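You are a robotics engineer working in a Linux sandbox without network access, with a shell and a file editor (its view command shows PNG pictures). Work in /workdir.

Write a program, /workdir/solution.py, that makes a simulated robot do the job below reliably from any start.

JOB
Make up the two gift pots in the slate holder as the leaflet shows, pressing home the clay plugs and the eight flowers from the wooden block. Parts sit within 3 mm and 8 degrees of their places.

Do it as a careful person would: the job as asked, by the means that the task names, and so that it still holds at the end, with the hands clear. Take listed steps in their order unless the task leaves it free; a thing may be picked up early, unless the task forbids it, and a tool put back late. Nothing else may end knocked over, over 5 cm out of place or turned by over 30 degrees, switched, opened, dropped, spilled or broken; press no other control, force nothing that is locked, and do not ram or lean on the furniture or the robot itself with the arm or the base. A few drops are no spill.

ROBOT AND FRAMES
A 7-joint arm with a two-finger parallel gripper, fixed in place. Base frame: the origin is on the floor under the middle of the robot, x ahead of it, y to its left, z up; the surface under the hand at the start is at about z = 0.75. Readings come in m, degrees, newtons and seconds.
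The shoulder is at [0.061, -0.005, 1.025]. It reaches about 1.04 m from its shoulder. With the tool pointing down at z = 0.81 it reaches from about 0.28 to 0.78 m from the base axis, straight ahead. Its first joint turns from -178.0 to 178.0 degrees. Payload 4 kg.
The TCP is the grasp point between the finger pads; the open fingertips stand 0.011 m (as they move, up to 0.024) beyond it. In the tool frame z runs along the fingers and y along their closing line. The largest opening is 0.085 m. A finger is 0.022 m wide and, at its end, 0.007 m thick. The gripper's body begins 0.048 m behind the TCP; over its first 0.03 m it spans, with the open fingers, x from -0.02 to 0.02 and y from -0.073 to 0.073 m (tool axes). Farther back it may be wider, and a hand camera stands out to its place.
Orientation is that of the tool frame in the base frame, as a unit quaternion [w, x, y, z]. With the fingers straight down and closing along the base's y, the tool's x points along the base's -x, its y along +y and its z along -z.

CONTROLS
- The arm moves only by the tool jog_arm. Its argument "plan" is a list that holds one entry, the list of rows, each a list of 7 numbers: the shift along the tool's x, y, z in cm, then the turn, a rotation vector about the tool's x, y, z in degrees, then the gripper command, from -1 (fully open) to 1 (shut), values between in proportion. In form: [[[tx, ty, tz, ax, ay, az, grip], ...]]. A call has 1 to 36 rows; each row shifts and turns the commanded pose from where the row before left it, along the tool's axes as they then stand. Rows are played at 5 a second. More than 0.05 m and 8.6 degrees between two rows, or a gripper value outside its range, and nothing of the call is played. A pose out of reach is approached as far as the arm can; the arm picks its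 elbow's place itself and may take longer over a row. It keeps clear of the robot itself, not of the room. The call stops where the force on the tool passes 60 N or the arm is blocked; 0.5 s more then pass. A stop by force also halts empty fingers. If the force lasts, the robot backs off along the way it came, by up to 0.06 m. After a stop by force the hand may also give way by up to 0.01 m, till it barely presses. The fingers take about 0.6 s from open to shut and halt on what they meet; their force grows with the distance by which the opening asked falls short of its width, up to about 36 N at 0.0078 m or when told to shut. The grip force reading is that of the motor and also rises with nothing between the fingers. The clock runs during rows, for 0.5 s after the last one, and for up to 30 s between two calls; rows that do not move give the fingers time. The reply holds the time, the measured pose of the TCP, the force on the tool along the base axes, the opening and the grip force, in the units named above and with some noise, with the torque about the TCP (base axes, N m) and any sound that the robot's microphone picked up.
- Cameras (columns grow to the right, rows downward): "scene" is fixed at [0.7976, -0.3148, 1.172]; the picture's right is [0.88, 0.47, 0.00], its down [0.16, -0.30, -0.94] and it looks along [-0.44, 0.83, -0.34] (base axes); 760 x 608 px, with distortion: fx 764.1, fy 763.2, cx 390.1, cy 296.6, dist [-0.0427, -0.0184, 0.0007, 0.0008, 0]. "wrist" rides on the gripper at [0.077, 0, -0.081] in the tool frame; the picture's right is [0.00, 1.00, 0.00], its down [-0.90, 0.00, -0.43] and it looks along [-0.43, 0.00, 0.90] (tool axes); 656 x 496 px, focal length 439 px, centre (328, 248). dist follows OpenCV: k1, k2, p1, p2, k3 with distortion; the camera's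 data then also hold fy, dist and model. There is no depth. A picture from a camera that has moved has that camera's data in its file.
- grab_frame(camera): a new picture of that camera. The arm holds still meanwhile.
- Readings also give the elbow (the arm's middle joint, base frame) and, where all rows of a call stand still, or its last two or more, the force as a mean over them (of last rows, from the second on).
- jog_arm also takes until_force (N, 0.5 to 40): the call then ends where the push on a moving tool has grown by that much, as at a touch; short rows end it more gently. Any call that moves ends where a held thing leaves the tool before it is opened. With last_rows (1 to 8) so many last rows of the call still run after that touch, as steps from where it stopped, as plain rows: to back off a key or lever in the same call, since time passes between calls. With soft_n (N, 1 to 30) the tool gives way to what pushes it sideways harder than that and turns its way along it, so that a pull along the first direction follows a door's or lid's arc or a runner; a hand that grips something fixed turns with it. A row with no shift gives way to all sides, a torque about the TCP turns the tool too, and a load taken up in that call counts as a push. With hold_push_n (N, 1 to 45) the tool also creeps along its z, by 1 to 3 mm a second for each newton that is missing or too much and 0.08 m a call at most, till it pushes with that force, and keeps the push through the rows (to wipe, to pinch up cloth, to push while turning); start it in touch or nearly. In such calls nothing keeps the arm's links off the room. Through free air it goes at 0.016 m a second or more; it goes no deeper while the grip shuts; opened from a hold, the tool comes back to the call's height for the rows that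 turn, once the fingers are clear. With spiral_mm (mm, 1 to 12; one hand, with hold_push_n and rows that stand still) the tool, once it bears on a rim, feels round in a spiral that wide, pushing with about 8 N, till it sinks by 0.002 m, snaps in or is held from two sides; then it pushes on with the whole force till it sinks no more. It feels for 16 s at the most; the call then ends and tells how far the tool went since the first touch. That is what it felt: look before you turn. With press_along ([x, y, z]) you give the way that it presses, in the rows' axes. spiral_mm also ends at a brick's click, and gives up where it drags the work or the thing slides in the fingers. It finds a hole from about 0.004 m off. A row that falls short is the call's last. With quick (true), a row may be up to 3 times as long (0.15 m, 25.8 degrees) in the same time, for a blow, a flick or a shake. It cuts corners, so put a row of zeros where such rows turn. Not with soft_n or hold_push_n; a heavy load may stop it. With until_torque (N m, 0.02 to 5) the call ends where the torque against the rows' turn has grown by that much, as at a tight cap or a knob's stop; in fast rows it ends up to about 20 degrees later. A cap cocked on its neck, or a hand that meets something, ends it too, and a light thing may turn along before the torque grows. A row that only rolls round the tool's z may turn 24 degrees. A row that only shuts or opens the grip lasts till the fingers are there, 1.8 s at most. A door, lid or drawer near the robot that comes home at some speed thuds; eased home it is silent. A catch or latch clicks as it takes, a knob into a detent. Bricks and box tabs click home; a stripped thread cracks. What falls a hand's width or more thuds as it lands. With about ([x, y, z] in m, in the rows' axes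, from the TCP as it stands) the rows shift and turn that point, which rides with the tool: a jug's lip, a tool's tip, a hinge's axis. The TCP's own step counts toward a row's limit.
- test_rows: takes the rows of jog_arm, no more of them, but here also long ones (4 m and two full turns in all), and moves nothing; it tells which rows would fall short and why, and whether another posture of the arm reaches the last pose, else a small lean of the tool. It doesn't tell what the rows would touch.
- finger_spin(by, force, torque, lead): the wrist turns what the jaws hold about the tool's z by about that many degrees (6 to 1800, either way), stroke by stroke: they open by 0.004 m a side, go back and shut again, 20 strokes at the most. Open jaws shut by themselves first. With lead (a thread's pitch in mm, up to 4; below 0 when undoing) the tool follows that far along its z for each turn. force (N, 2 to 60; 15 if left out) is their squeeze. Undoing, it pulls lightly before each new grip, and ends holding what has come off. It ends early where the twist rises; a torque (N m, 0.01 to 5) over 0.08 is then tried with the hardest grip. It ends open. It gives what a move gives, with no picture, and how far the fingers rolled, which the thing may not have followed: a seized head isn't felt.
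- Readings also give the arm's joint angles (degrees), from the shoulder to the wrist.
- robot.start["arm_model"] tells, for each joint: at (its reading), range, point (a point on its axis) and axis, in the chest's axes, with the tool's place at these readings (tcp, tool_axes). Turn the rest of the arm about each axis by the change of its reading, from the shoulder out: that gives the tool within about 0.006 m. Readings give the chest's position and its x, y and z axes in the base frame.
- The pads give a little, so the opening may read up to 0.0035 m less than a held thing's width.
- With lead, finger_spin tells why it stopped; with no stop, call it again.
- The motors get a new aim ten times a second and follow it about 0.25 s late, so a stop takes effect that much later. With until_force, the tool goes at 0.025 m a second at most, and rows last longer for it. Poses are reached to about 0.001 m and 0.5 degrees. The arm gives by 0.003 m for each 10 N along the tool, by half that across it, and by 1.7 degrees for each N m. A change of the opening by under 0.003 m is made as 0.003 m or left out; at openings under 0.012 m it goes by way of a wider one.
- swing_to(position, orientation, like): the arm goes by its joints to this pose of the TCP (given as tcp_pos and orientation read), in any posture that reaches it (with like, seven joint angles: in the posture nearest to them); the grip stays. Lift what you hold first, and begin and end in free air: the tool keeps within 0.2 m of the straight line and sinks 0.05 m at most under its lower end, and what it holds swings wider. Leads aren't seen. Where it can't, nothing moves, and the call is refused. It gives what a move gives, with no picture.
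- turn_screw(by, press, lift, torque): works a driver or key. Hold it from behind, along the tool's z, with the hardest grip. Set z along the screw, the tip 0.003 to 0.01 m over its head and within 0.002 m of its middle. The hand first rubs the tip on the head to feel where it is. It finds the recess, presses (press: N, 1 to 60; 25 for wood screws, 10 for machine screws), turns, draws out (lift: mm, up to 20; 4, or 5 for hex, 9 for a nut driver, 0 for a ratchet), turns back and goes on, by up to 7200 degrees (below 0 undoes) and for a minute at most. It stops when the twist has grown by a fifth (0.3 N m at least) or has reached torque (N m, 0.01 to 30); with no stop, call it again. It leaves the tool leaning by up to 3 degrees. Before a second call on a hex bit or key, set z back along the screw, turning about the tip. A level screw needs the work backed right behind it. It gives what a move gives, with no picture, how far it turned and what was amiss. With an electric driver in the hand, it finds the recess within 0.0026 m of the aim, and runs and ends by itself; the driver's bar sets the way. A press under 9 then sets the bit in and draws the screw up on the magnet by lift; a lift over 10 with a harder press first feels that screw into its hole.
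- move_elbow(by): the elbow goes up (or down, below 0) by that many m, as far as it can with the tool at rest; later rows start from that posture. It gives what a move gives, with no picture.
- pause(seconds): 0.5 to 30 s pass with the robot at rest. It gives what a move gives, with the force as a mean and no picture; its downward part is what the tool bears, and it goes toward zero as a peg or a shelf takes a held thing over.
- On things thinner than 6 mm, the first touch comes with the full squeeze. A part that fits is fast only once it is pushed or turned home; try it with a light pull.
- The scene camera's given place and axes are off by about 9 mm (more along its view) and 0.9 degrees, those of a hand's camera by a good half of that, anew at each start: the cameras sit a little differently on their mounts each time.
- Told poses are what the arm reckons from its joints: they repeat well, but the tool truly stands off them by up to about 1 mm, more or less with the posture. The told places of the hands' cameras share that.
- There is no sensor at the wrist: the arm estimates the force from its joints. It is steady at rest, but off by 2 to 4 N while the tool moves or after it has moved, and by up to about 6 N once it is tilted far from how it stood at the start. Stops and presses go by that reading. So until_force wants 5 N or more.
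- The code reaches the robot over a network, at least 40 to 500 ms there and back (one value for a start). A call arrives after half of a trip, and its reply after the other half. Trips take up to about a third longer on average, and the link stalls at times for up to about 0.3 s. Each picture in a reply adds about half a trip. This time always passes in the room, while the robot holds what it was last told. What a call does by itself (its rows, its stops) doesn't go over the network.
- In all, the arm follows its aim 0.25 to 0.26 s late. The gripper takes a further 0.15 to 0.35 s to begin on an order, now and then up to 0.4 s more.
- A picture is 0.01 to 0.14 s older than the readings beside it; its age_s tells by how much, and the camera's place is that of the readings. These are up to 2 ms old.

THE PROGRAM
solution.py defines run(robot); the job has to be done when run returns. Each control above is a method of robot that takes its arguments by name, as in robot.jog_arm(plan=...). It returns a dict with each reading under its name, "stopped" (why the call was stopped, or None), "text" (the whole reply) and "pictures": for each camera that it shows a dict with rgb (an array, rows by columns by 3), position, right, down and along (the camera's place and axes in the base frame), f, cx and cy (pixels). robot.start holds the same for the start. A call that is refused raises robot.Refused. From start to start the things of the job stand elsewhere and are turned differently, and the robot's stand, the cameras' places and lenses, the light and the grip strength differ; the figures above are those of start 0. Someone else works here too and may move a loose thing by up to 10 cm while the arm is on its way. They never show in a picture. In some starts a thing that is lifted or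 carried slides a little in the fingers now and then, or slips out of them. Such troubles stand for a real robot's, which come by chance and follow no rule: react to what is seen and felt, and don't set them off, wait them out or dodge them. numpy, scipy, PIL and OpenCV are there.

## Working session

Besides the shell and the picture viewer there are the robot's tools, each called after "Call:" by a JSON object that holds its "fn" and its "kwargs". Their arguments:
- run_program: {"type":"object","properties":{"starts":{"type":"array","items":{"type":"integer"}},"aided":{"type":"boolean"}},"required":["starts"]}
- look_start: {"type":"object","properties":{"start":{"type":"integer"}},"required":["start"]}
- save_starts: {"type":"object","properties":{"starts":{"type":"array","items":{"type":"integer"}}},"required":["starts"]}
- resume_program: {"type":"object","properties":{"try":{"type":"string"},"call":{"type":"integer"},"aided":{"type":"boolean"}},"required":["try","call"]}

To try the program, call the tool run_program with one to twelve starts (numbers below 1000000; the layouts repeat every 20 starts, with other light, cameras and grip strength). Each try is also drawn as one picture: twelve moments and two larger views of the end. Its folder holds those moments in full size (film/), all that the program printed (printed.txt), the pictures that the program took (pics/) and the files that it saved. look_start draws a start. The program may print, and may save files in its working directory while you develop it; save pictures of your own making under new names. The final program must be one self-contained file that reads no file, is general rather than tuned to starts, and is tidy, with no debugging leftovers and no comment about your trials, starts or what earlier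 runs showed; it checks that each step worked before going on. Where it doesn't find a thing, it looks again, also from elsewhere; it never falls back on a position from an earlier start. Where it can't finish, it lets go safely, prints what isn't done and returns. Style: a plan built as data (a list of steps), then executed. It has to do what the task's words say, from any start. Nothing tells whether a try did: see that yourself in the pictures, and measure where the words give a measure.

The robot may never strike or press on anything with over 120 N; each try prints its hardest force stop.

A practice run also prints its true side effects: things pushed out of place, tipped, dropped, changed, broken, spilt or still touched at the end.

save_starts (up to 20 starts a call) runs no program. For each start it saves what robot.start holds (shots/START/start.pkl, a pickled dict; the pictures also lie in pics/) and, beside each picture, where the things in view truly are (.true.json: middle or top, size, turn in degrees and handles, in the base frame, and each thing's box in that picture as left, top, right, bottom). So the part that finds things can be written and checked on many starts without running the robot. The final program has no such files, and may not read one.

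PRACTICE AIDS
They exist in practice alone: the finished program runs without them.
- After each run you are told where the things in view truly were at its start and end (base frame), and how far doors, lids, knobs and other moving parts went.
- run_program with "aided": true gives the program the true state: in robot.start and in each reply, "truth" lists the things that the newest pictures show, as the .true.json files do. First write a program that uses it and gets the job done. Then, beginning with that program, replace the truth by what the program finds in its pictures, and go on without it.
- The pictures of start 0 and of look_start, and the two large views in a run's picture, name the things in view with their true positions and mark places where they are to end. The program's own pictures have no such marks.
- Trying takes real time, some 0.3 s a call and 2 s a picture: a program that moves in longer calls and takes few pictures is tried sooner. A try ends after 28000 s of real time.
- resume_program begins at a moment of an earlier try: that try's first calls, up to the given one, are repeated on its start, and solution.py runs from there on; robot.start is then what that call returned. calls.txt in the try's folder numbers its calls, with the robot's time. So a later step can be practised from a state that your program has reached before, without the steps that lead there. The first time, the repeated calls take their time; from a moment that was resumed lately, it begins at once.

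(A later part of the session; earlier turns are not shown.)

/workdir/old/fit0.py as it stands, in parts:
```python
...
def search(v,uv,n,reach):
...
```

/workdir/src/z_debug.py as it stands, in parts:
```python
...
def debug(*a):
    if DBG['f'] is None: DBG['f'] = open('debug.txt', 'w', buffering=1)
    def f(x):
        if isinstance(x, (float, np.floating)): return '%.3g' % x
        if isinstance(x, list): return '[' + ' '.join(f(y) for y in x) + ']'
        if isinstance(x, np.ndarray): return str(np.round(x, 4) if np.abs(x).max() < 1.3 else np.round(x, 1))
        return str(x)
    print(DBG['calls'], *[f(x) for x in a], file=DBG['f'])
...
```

```bash
cd /workdir && awk '/===== statice into the brown plug, back right/{c++} c>=1 && c<=1' runs/045_start140/debug.txt | cut -c1-175 | grep -v "direct" | head -70; grep -n "SETBACK\|=====" runs/045_start140/debug.txt | tail -16 | cut -c1-100
```

```text
286 ===== statice into the brown plug, back right
287   jog 510 [616.8 440.7 954.2] F [1.8 -1.1 -1.3] w 34.7 g 0.2 J3 -35.8 J7 120
287 choose [0.6006 0.2442 0.8383] roll -9.3 lean 8 gap 0.031 cost 13.9
288   jog 515 [600.9 243.9 928.8] F [-2.3 -0.7 0.3] w 34.7 g 0 J3 -45.5 J7 146
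289 fit flower block [0.6413 0.2414 0.7698] yaw 136.5 tilt 0.0 score 0.905 err [-0.7 -0.6 -1.2] 0.454 0
290   jog 516 [592.6 241.1 887.3] F [2.3 -0.7 0.9] w 34.7 g 0.1 J3 -44.6 J7 143
291   jog 520 [601.1 244.1 838.7] F [-1.5 -2.3 1.1] w 34.7 g 0.1 J3 -42.6 J7 140
291 centre 0.496
292   jog 522 [601.  244.3 839. ] F [-1.3 -2.1 0.7] w 15.2 g 11.9 J3 -42.6 J7 140
293   jog 523 [601.2 243.7 851.2] F [0 0.7 -1.3] w 15.2 g 11.9 J3 -43.4 J7 141
294 hold statice sprig [-9.3 -0.3 74.5] change [0 0 0] 0.000115 truth in hand [-4 -0 41] mine [-4.6 -0.1 40.8] tilt 1
294 unmoved flower block 0.832 [-0.4419 -0.0052  0.2625]
295   jog 525 [600.7 243.8 866.4] F [1.6 -0.6 -1.5] w 15.2 g 12.2 J3 -43.1 J7 142
296 hold statice sprig [-9.3 -0.3 74.5] change [0 0 0] 0.000115 truth in hand [-3.6 0.1 41.3] mine [-4.6 -0.1 40.8] tilt 1
296 choose [0.6048 0.4212 0.8923] roll 45.8 lean 6.53 gap 0.000435 cost 20.7
296 choose [0.5798 0.3962 1.    ] roll 46.2 lean 0.000115 gap 0.0979 cost 0.683
297   jog 528 [587.9 339.  993.2] F [1 -1.5 0.1] w 15.2 g 12.2 J3 -100 J7 175 out of reach, approached as far as the arm can: row 12 (row 12: joint 7 at its end (1 is at the s
298   jog 530 [ 587.   338.3 1010.7] F [0.9 -1.6 0.1] w 15.2 g 11.8 J3 -117 J7 176 out of reach, approached as far as the arm can: row 2 (row 2: joint 6, 7 at its end (1 is at
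299   jog 530 [ 587.1  338.1 1011.1] F [0.9 -1.5 0.1] w 15.2 g 11.8 J3 -117 J7 176 out of reach, approached as far as the arm can: row 1 (row 1: joint 6, 7 at its end (1 is at
300   jog 531 [ 587.2  338.1 1010.2] F [0.1 -1.8 1.1] w 15.2 g 11.8 J3 -117 J7 176 out of reach, approached as far as the arm can: row 1 (row 1: joint 6, 7 at its end (1 is at
301 hold statice sprig [-9.3 -0.3 74.5] change [0 0 0] 0.000115 truth in hand [-2.7 -0.2 41.1] mine [-4.6 -0.1 40.8] tilt 5
301 tip [332.4 263. ] [ 0.5649 -0.9643] gain 11.1 level 0.382
301 hold statice sprig [-8.9 -0.1 74.5] change [0.4 0.3 0.1] 0.491 truth in hand [-2.7 -0.2 41.1] mine [-4.4 -0 40.8] tilt 5
301 choose [0.6048 0.4213 0.8923] roll 45.8 lean 6.1 gap 0.000447 cost 20.3
302   jog 532 [ 587.   338.4 1007.8] F [0 -2.6 1.2] w 15.2 g 12.3 J3 -117 J7 176 out of reach, approached as far as the arm can: row 3 (row 3: joint 6, 7 at its end (1 is at t
303   jog 533 [ 585.3  338.2 1019.5] F [-0.8 -1.6 -0.1] w 15.2 g 12.3 J3 -117 J7 176 out of reach, approached as far as the arm can: row 1 (row 1: joint 6, 7 at its end (1 is 
304   jog 534 [ 584.5  339.2 1018.6] F [0 -4.1 -2.1] w 15.2 g 11.9 J3 -117 J7 176 out of reach, approached as far as the arm can: row 1 (row 1: joint 6, 7 at its end (1 is at 
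305   jog 535 [ 583.7  340.7 1016.8] F [-1.4 -3.7 -0.2] w 15.2 g 11.9 J3 -117 J7 176 out of reach, approached as far as the arm can: row 1 (row 1: joint 6, 7 at its end (1 is 
306 hold statice sprig [-8.9 -0.1 74.5] change [0 0 0] 0.000115 truth in hand [-2.9 -0.6 40.7] mine [-4.4 -0 40.8] tilt 5
306 fit brown plug [0.6056 0.4347 0.8033] yaw -126.2 tilt 0.0 score 0.935 err [-0.4 -0.3 1.3] 1.78 0
307   jog 536 [ 583.2  344.5 1010.6] F [1.5 -1.8 0.1] w 15.2 g 11.6 J3 -117 J7 176 out of reach, approached as far as the arm can: row 1 (row 1: joint 6, 7 at its end (1 is at
308 hold statice sprig [-8.9 -0.1 74.5] change [0 0 0] 0.000115 truth in hand [-2.7 -0.5 40.5] mine [-4.4 -0 40.8] tilt 4
308 strays -0.65 0 0.726
308 fit brown plug [0.6056 0.4348 0.8034] yaw -125.5 tilt 0.0 score 0.939 err [-0.4 -0.2 1.4] 2.52 0
308 aim [  23.    77.9 -118.7]
309   jog 537 [591.4 368.8 976.8] F [-1 -0.9 0.2] w 15.2 g 11.7 J3 -106 J7 175 out of reach, approached as far as the arm can: row 2 (row 2: joint 7 at its end (1 is at the sh
310   jog 545 [600.3 393.5 932.1] F [-2.2 -1.9 -0.4] w 15.2 g 12 J3 -104 J7 176
311   jog 552 [608.7 410.6 895.3] F [0 -2.1 0.9] w 15.5 g 11.9 J3 -103 J7 175
312   jog 554 [607.3 414.4 891.8] F [0 -3.9 -0.1] w 15.2 g 11.7 J3 -103 J7 176
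313   jog 556 [606.8 416.2 891.2] F [-0.3 -2.4 -0.4] w 15.2 g 12.4 J3 -102 J7 176
314   jog 558 [606.8 416.5 891.3] F [1.3 -2.1 -0.6] w 15.2 g 12.3 J3 -101 J7 175
315   jog 559 [606.7 417.2 891. ] F [0.9 -2.4 0.7] w 15.2 g 12.3 J3 -103 J7 175 out of reach, approached as far as the arm can: row 1 (row 1: joint 7 at its end (1 is at the s
316   jog 560 [605.5 416.9 890.9] F [1.1 -2.8 1.1] w 15.2 g 12.1 J3 -103 J7 175 out of reach, approached as far as the arm can: row 1 (row 1: joint 7 at its end (1 is at the s
317   jog 560 [605.3 417.1 890.6] F [1 -2.9 1] w 15.2 g 12.6 J3 -103 J7 175 out of reach, approached as far as the arm can: row 1 (row 1: joint 7 at its end (1 is at the shoul
318   jog 561 [604.8 418.4 891. ] F [1.3 -2 1.1] w 15.2 g 11.4 J3 -103 J7 175 out of reach, approached as far as the arm can: row 1 (row 1: joint 7 at its end (1 is at the sho
319   jog 562 [604.7 418.4 890.6] F [1.6 -1.6 1] w 15.2 g 11.8 J3 -103 J7 176 out of reach, approached as far as the arm can: row 1 (row 1: joint 7 at its end (1 is at the sho
320   jog 563 [604.8 419.2 890.3] F [2.1 -3 1.9] w 15.2 g 12.3 J3 -102 J7 176 out of reach, approached as far as the arm can: row 1 (row 1: joint 7 at its end (1 is at the sho
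321   jog 564 [604.5 419.5 890.4] F [2 -2.9 2] w 15.2 g 11.7 J3 -102 J7 176 out of reach, approached as far as the arm can: row 1 (row 1: joint 7 at its end (1 is at the shoul
322   jog 564 [604.5 419.6 890.3] F [1.9 -2.6 2] w 15.2 g 12.1 J3 -102 J7 176 out of reach, approached as far as the arm can: row 1 (row 1: joint 7 at its end (1 is at the sho
323   jog 565 [604.  420.1 890.4] F [2.2 -2.4 4.5] w 15.2 g 11.6 J3 -102 J7 175 out of reach, approached as far as the arm can: row 1 (row 1: joint 7 at its end (1 is at the s
324   jog 566 [604.1 420.2 890.3] F [2.5 -2.3 4.3] w 15.2 g 12 J3 -102 J7 175 out of reach, approached as far as the arm can: row 1 (row 1: joint 7 at its end (1 is at the sho
325   jog 567 [603.5 420.5 890.3] F [1.4 -2.8 5.6] w 15.2 g 12 J3 -102 J7 176 out of reach, approached as far as the arm can: row 1 (row 1: joint 7 at its end (1 is at the sho
326   jog 567 [603.7 420.7 890.2] F [1.3 -3.2 4.9] w 15.2 g 12 J3 -102 J7 176 out of reach, approached as far as the arm can: row 1 (row 1: joint 7 at its end (1 is at the sho
327   jog 568 [603.  420.7 890. ] F [0.8 -3 4.8] w 15.2 g 11.6 J3 -102 J7 175 out of reach, approached as far as the arm can: row 1 (row 1: joint 7 at its end (1 is at the sho
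328   jog 569 [602.9 420.7 889.9] F [0.7 -2.9 4.8] w 15.2 g 11.9 J3 -102 J7 175 out of reach, approached as far as the arm can: row 1 (row 1: joint 7 at its end (1 is at the s
329   jog 570 [602.9 420.6 889.7] F [0.6 -2.9 5.8] w 15.2 g 12.7 J3 -102 J7 175 out of reach, approached as far as the arm can: row 1 (row 1: joint 7 at its end (1 is at the s
330   jog 570 [603.5 421.  889.7] F [0.4 -3.4 6.2] w 15.2 g 11.9 J3 -102 J7 176 out of reach, approached as far as the arm can: row 1 (row 1: joint 7 at its end (1 is at the s
331   jog 571 [602.9 421.  889.6] F [1 -3.1 5.8] w 15.2 g 11.9 J3 -102 J7 175 out of reach, approached as far as the arm can: row 1 (row 1: joint 7 at its end (1 is at the sho
332   jog 572 [602.9 421.1 889.6] F [0.9 -3 5.9] w 15.2 g 11.6 J3 -102 J7 175 out of reach, approached as far as the arm can: row 1 (row 1: joint 7 at its end (1 is at the sho
333   jog 573 [603.  421.1 889.5] F [0.7 -3 6.9] w 15.2 g 11.7 J3 -102 J7 175 out of reach, approached as far as the arm can: row 1 (row 1: joint 7 at its end (1 is at the sho
334   jog 574 [603.1 421.  889.4] F [0.8 -3 6.8] w 15.2 g 12.3 J3 -102 J7 175 out of reach, approached as far as the arm can: row 1 (row 1: joint 7 at its end (1 is at the sho
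334 depth 17.4 snap 0
335 strays 0.0373 3 0.0634
336   jog 576 [602.8 421.  889.8] F [1 -1 0.5] w 26.7 g 0 J3 -102 J7 175
337   jog 577 [604.  419.1 895.4] F [3.1 -1.7 -0.7] w 26.7 g 0.1 J3 -107 J7 175 out of reach, approached as far as the arm can: row 1 (row 1: joint 7 at its end (1 is at the s
338 head 0.538
339   jog 578 [603.6 418.9 896. ] F [2.5 -1.9 -1.6] w 26.7 g 0 J3 -107 J7 175
339 choose [0.6042 0.4178 0.8916] roll 52.5 lean 8 gap 0.00153 cost 12.8
340   jog 579 [603.8 417.6 905.1] F [-0.7 -0.8 0.5] w 26.7 g 0.1 J3 -107 J7 175 out of reach, approached as far as the arm can: row 1 (row 1: joint 7 at its end (1 is at the s
341   jog 580 [604.3 416.6 912.9] F [-0.1 -1.4 0.5] w 26.7 g 0.2 J3 -107 J7 176 out of reach, approached as far as the arm can: row 1 (row 1: joint 7 at its end (1 is at the s
320:201 ===== bunny tail into the green plug, back right
370:231 ===== statice into the brown plug, front
415:259 ===== statice into the brown plug, back left
459:286 ===== statice into the brown plug, back right
545:350 SETBACK the fingers did not get the statice sprig
548:352 ===== statice into the brown plug, back right
559:359 SETBACK the fingers did not get the statice sprig
562:361 ===== statice into the brown plug, back right
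573:368 SETBACK the fingers did not get the statice sprig
576:370 ===== statice into the brown plug, back right
585:376 SETBACK something is in the way to the statice sprig
588:378 ===== statice into the brown plug, back right
599:385 SETBACK the fingers did not get the statice sprig
602:387 ===== statice into the brown plug, back right
613:394 SETBACK the fingers did not get the statice sprig
616:396 ===== clear the hand
```

```bash
cd /workdir && python3 - <<'EOF'
import re
for run in ('045_start140',):
    last=None
    for l in open(f'runs/{run}/debug.txt'):
        if ' choose ' in l: last=l.split('roll')[1].split()[0:3]
        elif ' jog ' in l and last:
            j=re.search(r'J3 (\S+) J7 (\S+)(.*)',l); n=int(l.split()[0])
            if n<300: print(n,'roll',last[0],'lean',last[2][:4],'J3',j.group(1),'J7',j.group(2),j.group(3)[:60],end=' | ') if abs(float(j.group(2))-float(last[0]))>35 or j.group(3) else None
            last=None
EOF
echo; awk '$1>=315 && $1<=345' runs/045_start133/debug.txt | grep -v direct | cut -c1-150
```

```text
47 roll -17.8 lean 0.00 J3 -76.3 J7 121  | 53 roll -5.58 lean 0.12 J3 -73.8 J7 146  | 63 roll 1.5 lean 12 J3 -42.5 J7 161  | 70 roll 0.554 lean 12.2 J3 -42.1 J7 162  | 80 roll -3.3 lean 0.00 J3 -48.1 J7 149  | 86 roll 18.9 lean 0.15 J3 -60.7 J7 176  | 96 roll 14.8 lean 0.00 J3 -61 J7 171  | 113 roll 3.04 lean 20 J3 -51.7 J7 168  | 119 roll -53 lean 19.8 J3 -32.3 J7 102  | 128 roll -8.55 lean 10 J3 -46.4 J7 152  | 145 roll -4.13 lean 0.00 J3 -43.8 J7 158  | 154 roll -3.6 lean 0.00 J3 -49 J7 158  | 156 roll -5.37 lean 0.00 J3 -47.1 J7 156  | 171 roll 4.05 lean 0.00 J3 -44 J7 168  | 180 roll 68.8 lean 0.00 J3 -112 J7 175  out of reach, approached as far as the arm can: row 10 (row | 185 roll 67.1 lean 0.00 J3 -113 J7 175  out of reach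, approached as far as the arm can: row 3 (row  | 204 roll 7.73 lean 0.00 J3 -56.4 J7 160  | 216 roll -17.3 lean 0.00 J3 -54.3 J7 142  | 218 roll -22.4 lean 0.00 J3 -50.7 J7 140  | 234 roll -6.11 lean 8 J3 -38.8 J7 157  | 243 roll 2.88 lean 0.00 J3 -45.1 J7 174  | 245 roll -0.429 lean 6.18 J3 -44.4 J7 167  | 262 roll -1.84 lean 15 J3 -41.9 J7 152  | 271 roll -37.3 lean 0.00 J3 -39.7 J7 133  | 273 roll -44.1 lean 13.1 J3 -34.2 J7 121  | 288 roll -9.3 lean 8 J3 -45.5 J7 146  | 297 roll 46.2 lean 0.00 J3 -100 J7 175  out of reach, approached as far as the arm can: row 12 (row | 
315 hold straw flower [1.2 -0.2 104] change [0 0 0] 0.000115 truth in hand [1.3 -15 52.8] mine [0.7 -0.1 53.4] tilt 21
315 tip [328.1 218.5] [-24.1  88. ] gain 4.21 level 0.271
315 hold straw flower [-38 -11 94.6] change [-39.2 -10.8 -9.3] 26.8 truth in hand [1.3 -15 52.8] mine [-16.6 -4.8 49.3] tilt 21
315 choose [0.3956 0.0054 0.92  ] roll -90.9 lean 24.8 gap 0.0117 cost 0.723
316   jog 605 [395.4   5.2 980.1] F [1.9 0.4 -1.5] w 18.9 g 10.1 J3 95.7 J7 -59.9
317 hold straw flower [-38 -11 94.6] change [0 0 0] 0.000115 truth in hand [0.8 -14.2 52.7] mine [-16.6 -4.8 49.3] tilt 28
317 fit brown plug [0.3936 0.0008 0.8039] yaw 46.4 tilt 0.0 score 0.802 err [-0.4 -1.2 1.9] 1.37 0
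318   jog 607 [394.3   4.5 943. ] F [1.8 0.5 0.5] w 18.9 g 10.2 J3 92.1 J7 -59.5
319 hold straw flower [-38 -11 94.6] change [0 0 0] 0.000115 truth in hand [1.2 -14.3 52.7] mine [-16.6 -4.8 49.3] tilt 28
319 strays -0.16 1 0.211
319 fit brown plug [0.3936 0.001  0.804 ] yaw 46.4 tilt 0.0 score 0.829 err [-0.4 -1 2] 1.37 0
319 aim [  0.8   0.8 -22.8]
320   jog 609 [394.9   5.4 940.9] F [0.7 -1.3 -0.4] w 18.9 g 10.3 J3 91.8 J7 -59.6
321   jog 612 [394.4   3.8 921.8] F [1 1.7 0.8] w 18.9 g 10.2 J3 89.8 J7 -59.2
322   jog 613 [393.9   5.2 919.7] F [0.2 1.7 1.9] w 18.9 g 10.1 J3 89.8 J7 -59.5
323   jog 615 [395.    5.1 918.4] F [2 2.6 -0.3] w 18.9 g 10.2 J3 89.3 J7 -59.3
324   jog 616 [394.    5.3 917. ] F [1.5 0.4 0.4] w 18.9 g 10 J3 89.2 J7 -59.3
324 depth 17.8 snap 0
325 strays -0.141 0 0.196
326   jog 618 [394.2   5.1 917.2] F [2.2 2.1 -0.2] w 32.9 g 0 J3 89.4 J7 -59.6
327   jog 620 [394.1   4.8 987. ] F [1.3 -0.4 -3.8] w 32.9 g 0.1 J3 96.4 J7 -60.3
328 head 0.923
329   jog 622 [394.1   4.8 986.9] F [1.3 -0.4 -3.8] w 32.9 g 0 J3 96.4 J7 -60.3
329 choose [0.3936 0.001  0.9222] roll -75.2 lean 0.000115 gap 0.0128 cost 0.454
330   jog 625 [393.3   0.6 982.3] F [2.2 0.9 -1.4] w 32.9 g 0 J3 90.2 J7 -39.6
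331 fit brown plug [0.3939 0.0006 0.8038] yaw 45.9 tilt 0.0 score 0.879 err [-1.1 -1.4 1.8] -0.0856 0
332 leaning [-4.  7.  0.]
333   jog 627 [390.1   8.4 971.8] F [0 0.3 1.6] w 32.9 g 0 J3 90.4 J7 -39.6
334   jog 630 [390.4   6.9 920.6] F [1 0.5 2.4] w 32.9 g 0.1 J3 82.4 J7 -34.6
334 centre 0.287
335   jog 633 [390.4   6.8 920.5] F [1.1 0.6 2.4] w 14.7 g 0.1 J3 82.4 J7 -34.5
335 SETBACK the fingers did not get the straw flower
336   jog 634 [390.4   6.8 920.5] F [1.1 0.6 2.4] w 34.3 g 0 J3 82.4 J7 -34.5
337   jog 636 [390.1   7.2 950.1] F [0.3 0 -0.8] w 34.7 g 0 J3 87.3 J7 -37.4
337 ===== straw flower into the brown plug, middle
338   jog 639 [390.8   6.5 950.3] F [-0.1 1 -2] w 34.7 g 0 J3 30.3 J7 -68.4 out of reach, approached as far as the arm can: row 1
339   jog 640 [390.8   6.6 950.3] F [-0.1 1 -2.1] w 31.5 g 0.2 J3 30.4 J7 -68.4
339 choose [0.3939 0.0006 0.922 ] roll -75.1 lean 0.000115 gap 0.0128 cost 0.382
340   jog 642 [393.    0.5 981.7] F [0.2 2.5 -2] w 31.5 g 0 J3 30.7 J7 -69.2
341 fit brown plug [0.3944 0.0007 0.8037] yaw 45.6 tilt 0.0 score 0.883 err [-0.6 -1.3 1.7] -0.405 0
342 leaning [-4.  7.  0.]
343   jog 644 [390.5   8.3 972.1] F [-0.1 -0.7 0.8] w 31.5 g 0 J3 30.1 J7 -69.8
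344   jog 648 [391.3   6.6 921.2] F [-1.2 0.6 1.3] w 31.5 g 0 J3 29.3 J7 -65.6
344 centre 0.551
345   jog 650 [391.4   6.8 921.2] F [-1.1 0 0.9] w 15 g 0 J3 29.4 J7 -66.1
345 SETBACK the fingers did not get the straw flower
```

```bash
cd /workdir && wc -l src/*.py && cat src/a_geometry.py src/c_arm.py
```

```text
  280 src/a_geometry.py
  174 src/b_vision.py
  169 src/c_arm.py
  227 src/d_bench.py
  644 src/e_job.py
   50 src/z_debug.py
 1544 total
"""Make up the two gift pots: pots into the holder, plugs into the pots, flowers into the plugs.

Everything is found with the wrist camera, by fitting the edges of simple models to its pictures.
A pose is a 4 x 4 matrix in the base frame; a part's frame has its origin under its foot, z up its axis.
"""
import copy
from contextlib import suppress
from dataclasses import dataclass

import cv2
import numpy as np
from scipy.spatial.distance import cdist
from scipy.spatial.transform import Rotation


class Setback(Exception):
    """A step did not go as it should; it may be tried again."""


# ---------------------------------------------------------------- geometry

UP = np.array([0.0, 0.0, 1.0])
inverse = np.linalg.inv
norm = np.linalg.norm


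def pose(position=(0, 0, 0), rotation=np.eye(3)):
    T = np.eye(4)
    T[:3, :3], T[:3, 3] = rotation, position
    return T


def turn(axis, degrees):
    """Rotation about a vector, or about the axis 'x', 'y' or 'z'."""
    axis = np.eye(3)["xyz".index(axis)] if isinstance(axis, str) else unit(axis)
    return Rotation.from_rotvec(axis * degrees, degrees=True).as_matrix()


def turned(T, pivot, rotation):
    return pose(pivot, rotation) @ pose(-pivot) @ T


def raised(T, height):
    return pose(height * UP) @ T


def at_height(T, z):
    return raised(T, z - T[2, 3])


def apply(T, points):
    return np.asarray(points) @ T[:3, :3].T + T[:3, 3]


def unit(v):
    return v / (norm(v, axis=-1, keepdims=True) + 1e-12)


def wrap(degrees, period=360):
    return (degrees + period / 2) % period - period / 2


def bearing(v):
    return np.degrees(np.arctan2(v[1], v[0]))


def angle(a, b):
    return np.degrees(np.arccos(np.clip(unit(a) @ unit(b), -1, 1)))


def yaw_of(T):
    return bearing(T[:3, 0])


def tilt_of(T):
    return angle(T[:3, 2], UP)


def alike(S, T, distance):
    """Whether two poses are within this distance and about 4 degrees of each other."""
    return norm(S[:3, 3] - T[:3, 3]) < distance and norm(S[:3, :3] - T[:3, :3]) < 0.1


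def aligning(a, b):
    """The least rotation that brings direction a to direction b."""
    return turn(np.cross(a, b), angle(a, b))


def grid(*axes):
    return np.stack(np.meshgrid(*axes, indexing="ij"), axis=-1).reshape(-1, len(axes)).astype(float)


def span(half, step):
    n = int(round(half / step))
    return np.arange(-n, n + 1) * step


def disc(radius, step):
    points = grid(span(radius, step), span(radius, step), [0])
    return points[norm(points, axis=1) <= 1.01 * radius]


# ---------------------------------------------------------------- shapes
# edges(eye) lists the edge points in sight from eye, each as a position and a tangent.

def circle(centre, radius, n):
    a = np.linspace(0, 2 * np.pi, n, endpoint=False)
    ring = np.c_[np.cos(a), np.sin(a), 0 * a]
    return np.c_[np.add(centre, radius * ring), np.cross(UP, ring)]


def line(a, b, n):
    a, b = np.array(a, float), np.array(b, float)
    return np.c_[a + np.outer((np.arange(n) + 0.5) / n, b - a), np.tile(unit(b - a), (n, 1))]


class Lathe:
    """A round body given by its profile (radius, height), with marks on its top."""

    def __init__(self, profile, rings, sides, marks=()):
        self.profile, self.rings, self.sides, self.marks = np.array(profile), rings, sides, list(marks)
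        self.radius, self.height = self.profile.max(axis=0)
        self.body = np.vstack([circle([0, 0, z], r, 16)[:, :3] for r, z in self.profile])
        self.hulls = [self.body]
        solid = np.zeros((700, 400), np.uint8)
        cv2.fillPoly(solid, [np.round(self.profile * 1e4 + [0, 50]).astype(np.int32)], 1)
        self.solid = cv2.erode(solid, np.ones((7, 7))) > 0

    def outline(self, eye):
        parts = [circle([0, 0, self.profile[i, 1]], self.profile[i, 0], n) for i, n in self.rings]
        for i, n in self.sides:
            (r0, z0), (r1, z1) = self.profile[i:i + 2]
            grazing = (r0 + (r1 - r0) / (z1 - z0) * (eye[2] - z0)) / (norm(eye[:2]) + 1e-9)
            for side in (1, -1) if abs(grazing) < 1 else ():
                a = np.arctan2(eye[1], eye[0]) + side * np.arccos(grazing)
                c, s = np.cos(a), np.sin(a)
                parts.append(line([r0 * c, r0 * s, z0], [r1 * c, r1 * s, z1], n))
        E = np.vstack(parts)
        rays = E[:, None, :3] + unit(eye - E[:, :3])[:, None] * np.arange(0.001, 0.07, 0.002)[:, None]
        r = np.clip(np.hypot(rays[..., 0], rays[..., 1]) * 1e4, 0, 399).astype(int)
        z = np.clip(rays[..., 2] * 1e4 + 50, 0, 699).astype(int)
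        return E[~self.solid[z, r].any(axis=1)]

    def edges(self, eye):
        return np.vstack([self.outline(eye)] + (self.marks if eye[2] > self.height + 0.02 else []))

    def resting(self, tilt):
        """Its pose when it rests at this tilt with its middle over the origin."""
        R = turn("y", tilt)
        return pose([-R[0, 2] * self.height / 2, 0, -(self.profile @ [-abs(R[2, 0]), R[2, 2]]).min()], R)


class Slab:
    """A box, with marks on or over its top."""

    def __init__(self, length, width, height, marks=()):
        self.size, self.height, self.marks = np.array([length, width, height]), height, list(marks)
        self.body = grid(np.linspace(-0.5, 0.5, 18), np.linspace(-0.5, 0.5, 12), [1]) * self.size

    def edges(self, eye):
        x, y, h = self.size * [0.5, 0.5, 1]
        corners = np.array([[-x, -y, h], [x, -y, h], [x, y, h], [-x, y, h]])
        parts = list(self.marks)
        for a, b in zip(corners, np.roll(corners, -1, axis=0)):
            n = int(30 * norm(b - a) / (x + y))
            parts.append(line(a, b, n))
            if np.cross(b - a, UP) @ (eye - a) > 0:
                parts.append(line(a - h * UP, b - h * UP, n // 2))
        return np.vstack(parts)

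    outline = edges


class Sprig:
    """A thin stem with a round head; head is the height of the head's middle."""

    def __init__(self, height, head, radius):
        self.height, self.head, self.radius = height, head, radius
        ball = unit(grid(*[(-1, 0, 1)] * 3)) * [radius, radius, height - head]
        self.body = np.vstack([ball + head * UP, line([0, 0, 0], head * UP, 8)[:, :3]])
        self.hulls = [1.35 * ball + head * UP, grid((-0.0022, 0.0022), (-0.0022, 0.0022), (0, head))]

    def edges(self, eye):
        side, neck = unit(np.cross(UP, eye)), 2 * self.head - self.height
        stem = [line(s * side + 0.002 * UP, s * side + (neck - 0.002) * UP, 24) for s in (0.00125, -0.00125)]
        across = np.array([side, unit(np.cross(eye - self.head * UP, side)), [0, 0, 0]])
        across *= [self.radius, self.radius, self.height - self.head]
        ring = circle([0, 0, 0], 1, 20)
        return np.vstack(stem + [np.c_[ring[:, :3] @ across + self.head * UP, unit(ring[:, 3:] @ across)]])

    outline = edges

    def resting(self, tilt):
        """Its pose when it lies with its head over the origin."""
        R = turn("y", tilt)
        return pose([-R[0, 2] * self.head, 0, 0.001], R)


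class Pads:
    """The finger pads of the open gripper, in the tool frame."""

    height = 0

    def edges(self, eye):
        x, w, tip, root = 0.011, 0.04255, 0.0114, -0.0262
        parts = []
        for s in (1, -1):
            parts += [line([x, s * (w + t), tip - 0.004], [x, s * (w + t), root + 0.001], 24) for t in (0.00133, 0.0064)]
            parts += [line([x, s * (w + 0.0023), root], [x, s * (w + 0.0054), root], 8),
                      line([x - 0.003, s * w, tip], [0.004 - x, s * w, tip], 16),
                      line([-x, s * w, tip - 0.005], [-x, s * w, root + 0.002], 24)]
        return np.vstack(parts)


class Mouths:
    """The rims of a plug's holes."""

    height = 0

    def edges(self, eye):
        return np.vstack([circle(hole, 0.0032, 24) for hole in HOLES.values()])


def middle(shape, T):
    """The middle of a shape at pose T; of a flower, the middle of its head."""
    return apply(T, [0, 0, shape.head if isinstance(shape, Sprig) else shape.height / 2])


# ---------------------------------------------------------------- the parts

TABLE_TOP, BOARD_TOP = 0.75, 0.759
SOCKETS = {"left": np.array([-0.052, 0, 0.01]), "right": np.array([0.052, 0, 0.01])}  # their floors, in the holder
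HOLES = {name: turn("z", a) @ [r, 0, 0.0567] for name, r, a in (
    ("front", 0.015, -90), ("back right", 0.015, 30), ("back left", 0.015, 150), ("middle", 0, 0))}  # in a plug
RACK = grid((-0.03, 0.03), (-0.075, -0.025, 0.025, 0.075), [0.005])  # where the stems end in the block
PLUG_SEAT = 0.0055  # from a pot's foot to the foot of its plug
PLANTED_DEPTH = 0.0145

PADS, MOUTHS = Pads(), Mouths()
BOARD = Slab(0.7, 0.34, 0.009)
POT = Lathe([(0, 0), (0.0182, 0), (0.0275, 0.0395), (0.031, 0.0395), (0.0317, 0.0537), (0.0291, 0.0537),
             (0.0255, 0.0395), (0.0165, 0.003), (0, 0.003)],
            rings=[(1, 30), (3, 40), (4, 48), (5, 48)], sides=[(1, 8), (3, 3)])
PLUG = Lathe([(0, 0), (0.015, 0), (0.0244, 0.033), (0.0244, 0.0567), (0, 0.0567)],
             rings=[(1, 24), (3, 60)], sides=[(1, 7), (2, 5)],
             marks=[circle(hole, r, 12) for hole in HOLES.values() for r in (0.0032, 0.0019)])
POTTED = Lathe([(0, 0.034), (0.031, 0.034), (0.0317, 0.0482), (0.0291, 0.0482), (0.0255, 0.035), (0.0244, 0.035),
                (0.0244, 0.0567), (0, 0.0567)],
               rings=[(2, 48), (3, 48), (6, 60)], sides=[], marks=PLUG.marks)  # a plug with the rim of its pot


def holder_shape(filled=()):
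    """The holder: an empty socket shows its edge, a filled one the rim of its pot."""
    return Slab(0.21, 0.084, 0.03, [circle(floor + POT.height * UP, POT.radius, 36) if side in filled else
                                    circle(floor + 0.0188 * UP, 0.024, 36) for side, floor in SOCKETS.items()])


@dataclass(eq=False)
class Part:
    name: str
    shape: object
    colour: tuple  # against the grey board, as logarithms: brightness, red to green, blue to green; leeway of brightness
    width: float = 0  # the opening of the jaws that hold it
    waist: float = 0  # the height at which it is held
    lies_at: float = 0  # its tilt when it lies on its side


HOLDER = Part("slate holder", holder_shape(), (-0.55, -0.08, 0.08, 0.5))
BLOCK = Part("flower block", Slab(0.104, 0.2, 0.025, [circle(p + 0.02 * UP, 0.0022, 10) for p in RACK]),
             (-0.33, 0.27, -0.4, 0.9))
WHITE_POT = Part("white pot", POT, (-0.1, -0.01, -0.04, 1.3), 0.063, 0.0466, 72)
BLUE_POT = Part("blue pot", POT, (-1.3, -0.69, 0.61, 1.6), 0.063, 0.0466, 72)
GREEN_PLUG = Part("green plug", PLUG, (-0.87, -0.39, -0.63, 1.2), 0.049, 0.05, 74)
BROWN_PLUG = Part("brown plug", PLUG, (-0.8, 0.32, -0.38, 0.9), 0.049, 0.05, 74)
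BUNNY_TAIL = Part("bunny tail", Sprig(0.073, 0.0615, 0.007), (-0.68, 0.57, -0.06, 1.2), 0.0133, 0.0615, 85)
STATICE = Part("statice sprig", Sprig(0.068, 0.06, 0.008), (-0.63, 0.35, 0.69, 1.2), 0.0152, 0.06, 84)
STRAW_FLOWER = Part("straw flower", Sprig(0.101, 0.09, 0.011), (-0.29, 0.2, -1.03, 1.2), 0.0203, 0.09, 84)
COTTON_BOLL = Part("cotton boll", Sprig(0.102, 0.091, 0.011), (0.3, 0.0, -0.06, 0.7), 0.0203, 0.091, 84)
STEM_COLOUR = (-0.8, -0.12, -0.5, 0.75)
FLOWERS = {BUNNY_TAIL: 3, STATICE: 3, STRAW_FLOWER: 1, COTTON_BOLL: 1}  # how many of each there are


# ---------------------------------------------------------------- the arm

SHOULDER = np.array([0.06, 0.0, 1.025])
UPPER_ARM, FOREARM, HAND_LENGTH = 0.4208, 0.3143, 0.3095
OPEN = 0.085
HAND_BOXES = [grid(*sides) for sides in (
    [(-0.02, 0.02), (-0.073, 0.073), (-0.1, -0.048)], [(-0.058, 0.04), (-0.04, 0.04), (-0.3, -0.08)],
    [(0.04, 0.1), (-0.025, 0.025), (-0.13, -0.077)], [(0.03, 0.082), (-0.048, 0.048), (-0.17, -0.133)])]


def fingertip(width):
    """How far the fingers reach beyond the TCP at this opening."""
    return np.sqrt(0.057 ** 2 - (width / 2 - 0.0062) ** 2) - 0.0325


def finger_boxes(width):
    w, tip = width / 2, fingertip(width)
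    links = [(0.0115, (w, w + 0.008), (tip - 0.039, tip)), (0.009, (w, w + 0.015), (tip - 0.04, tip - 0.017)),
             (0.016, (w + 0.002, w + 0.022), (-0.055, tip - 0.038)), (0.014, (w, w + 0.036), (-0.06, tip - 0.046))]
    return [grid((-x, x), np.multiply(y, side), z) for x, y, z in links for side in (1, -1)]


def hand_down(heading, tilt=0):
    """Fingers down, the camera looking toward heading; with a tilt it looks more steeply down."""
    return turn("z", heading) @ np.diag([-1.0, 1.0, -1.0]) @ turn("y", tilt)


def holding(point, rotation, width, depth):
    """The tool pose that has this point between the pads, that deep behind the fingertips."""
    return pose(point - rotation[:, 2] * (fingertip(width) - depth), rotation)


def backed(T, distance):
    return T @ pose([0, 0, -distance])


def azimuth(T):
    return bearing(T[:3, 3] - SHOULDER)


def roll_of(T):
    """About the angle of the last joint at this tool pose."""
    return wrap(bearing(T[:3, 1]) + 90 - azimuth(T))


def within_reach(T):
    wrist = apply(T, [0, 0, -HAND_LENGTH]) - SHOULDER
    d = norm(wrist)
    if not (0.28 < d < 0.722 and norm(wrist[:2]) > 0.15 and norm(T[:2, 3]) > 0.2 and abs(roll_of(T)) < 145):
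        return False
    bend = np.degrees(np.arccos((d ** 2 + FOREARM ** 2 - UPPER_ARM ** 2) / (2 * d * FOREARM)))
    return angle(turn(np.cross(UP, wrist), bend) @ wrist, T[:3, 2]) < 110


def drawn_in(T):
    """Pose T, brought level toward the robot as far as it takes to be within reach."""
    inward = unit((SHOULDER - T[:3, 3]) * [1, 1, 0])
    return next(filter(within_reach, (pose(d * inward) @ T for d in np.arange(0, 0.15, 0.01))), T)


def way(start, goal, step):
    """Poses along the straight line to the goal, turning in the sense that the last joint allows."""
    shift = goal[:3, 3] - start[:3, 3]
    swing = roll_of(goal) - roll_of(start) + wrap(azimuth(goal) - azimuth(start))
    lean = Rotation.from_matrix((turn("z", swing) @ start[:3, :3]).T @ goal[:3, :3]).as_rotvec(degrees=True)
    n = int(np.ceil(max(1, norm(shift) / step - 1e-6, (abs(swing) + norm(lean)) / 8)))
    return [pose(start[:3, 3] + s * shift, turn("z", s * swing) @ start[:3, :3] @ turn(lean, s * norm(lean)))
            for s in np.arange(1, n + 1) / n]


def clearance(T, width, obstacles):
    """The least distance between the hand at pose T and the obstacle points."""
    q = apply(inverse(T), obstacles[norm(obstacles[:, :2] - T[:2, 3], axis=1) < 0.25])
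    boxes = finger_boxes(width) + HAND_BOXES
    gaps = [norm(q - np.clip(q, box.min(axis=0), box.max(axis=0)), axis=1).min(initial=1) for box in boxes]
    return min(*gaps, apply(T, np.vstack(boxes[2:]))[:, 2].min() - BOARD_TOP)


class Arm:
    """Moves the tool between poses, works the fingers and takes pictures."""

    def __init__(self, robot):
        self.robot, self.grip, self.mount, self.snaps = robot, -1.0, TOLD_MOUNT, 0
        self.read(robot.start)

    def read(self, reply):
        w, x, y, z = reply["orientation"]
        self.at = pose(reply["tcp_pos"], Rotation.from_quat([x, y, z, w]).as_matrix())
        self.reply, self.width = reply, reply["gripper_width"]
        self.push = reply.get("mean force", reply["wrist_force"])[2]
        self.snaps += "snap" in reply["text"] or "click" in reply["text"]
        debug_reply(self)  #DBG

    def row(self, start, goal):
        S = inverse(start) @ goal
        return np.r_[S[:3, 3] * 100, Rotation.from_matrix(S[:3, :3]).as_rotvec(degrees=True), self.grip].tolist()

    def move(self, *goals, step=0.035, **options):
        """Go through the goals. False if the arm was stopped or fell short on the way."""
        path = [self.at] + [T for a, b in zip((self.at,) + goals, goals) for T in way(a, b, step)]
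        path += [] if options else path[-1:] * 2
        for i in range(0, len(path) - 1, 36):
            leg = path[i:i + 37]
            self.read(self.robot.jog_arm(plan=[list(map(self.row, leg, leg[1:]))], **options))
            if self.reply["stopped"] or not alike(self.at, leg[-1], 0.012):
                return False
        return True

    def met_something(self):
        """Whether the last move was stopped, other than by the arm's keeping clear of the robot."""
        return bool(self.reply["stopped"]) and "robot's body" not in self.reply["stopped"]

    def swing_to(self, goal):
        """Go by the joints to the goal, arriving with the elbow up."""
        x, y, z, w = Rotation.from_matrix(goal[:3, :3]).as_quat().tolist()
        like = [float(azimuth(goal)), 15, 0, 60, 0, 90, float(roll_of(goal))]
        with suppress(self.robot.Refused):
            self.read(self.robot.swing_to(position=goal[:3, 3].tolist(), orientation=[w, x, y, z], like=like))

    def feel_toward(self, goal, force, step=0.004):
        """Go gently toward the goal, stopping at a touch. Gives the distance that is left."""
        self.move(goal, step=step, until_force=force)
        return norm(self.at[:3, 3] - goal[:3, 3])

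    def centre_on(self, goal):
        """The arm comes to rest a little off its aim: correct that along the line on which the fingers close."""
        for _ in range(4):
            off = apply(inverse(self.at), goal[:3, 3])[1]
            debug("centre", off * 1000)  #DBG
            if abs(off) < 0.0006:
                break
            self.move(self.at @ pose([0, off, 0]))

    def open_to(self, *widths):
        rows = [[0] * 6 + [float(np.clip(1 - 2 * width / OPEN, -1, 1))] for width in widths]
        self.grip = rows[-1][6]
        self.read(self.robot.jog_arm(plan=[rows + rows[-1:] * 2]))

    def squeeze(self, width, fully):
        """Close in short steps: a flower's head breaks if the fingers come fast or press with their whole force."""
        self.open_to(*(width + 0.0042 - 0.0032 * np.arange(4)), *[0] * fully)

    def picture(self):
        reply = self.robot.grab_frame(camera="wrist")
        debug_picture(self, reply)  #DBG
        return reply["pictures"]["wrist"]

    def look(self):
        view = View(self.picture(), self.at[:3, 3], self.mount)
        return view.without([apply(view.tool, box) for box in finger_boxes(self.width)])

    def calibrate(self):
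        """Find the camera's true mount, turning the hand till the fingers stand out well."""
        picture = self.robot.start["pictures"]["wrist"]
        for _ in range(5):
            self.mount, score = true_mount(picture)
            debug("mount", score, self.mount[:3, 3] - TOLD_MOUNT[:3, 3])  #DBG
            if score > 0.6:
                return
            self.move(turned(self.at, self.at[:3, 3], turn("z", -np.sign(roll_of(self.at)) * 40)))
            picture = self.picture()
        raise Setback("the camera does not show the fingers")

    def raise_elbow(self):
        if abs(self.reply["joint angles"][2]) > 40:
            with suppress(self.robot.Refused):
                self.read(self.robot.move_elbow(by=0.2))
```

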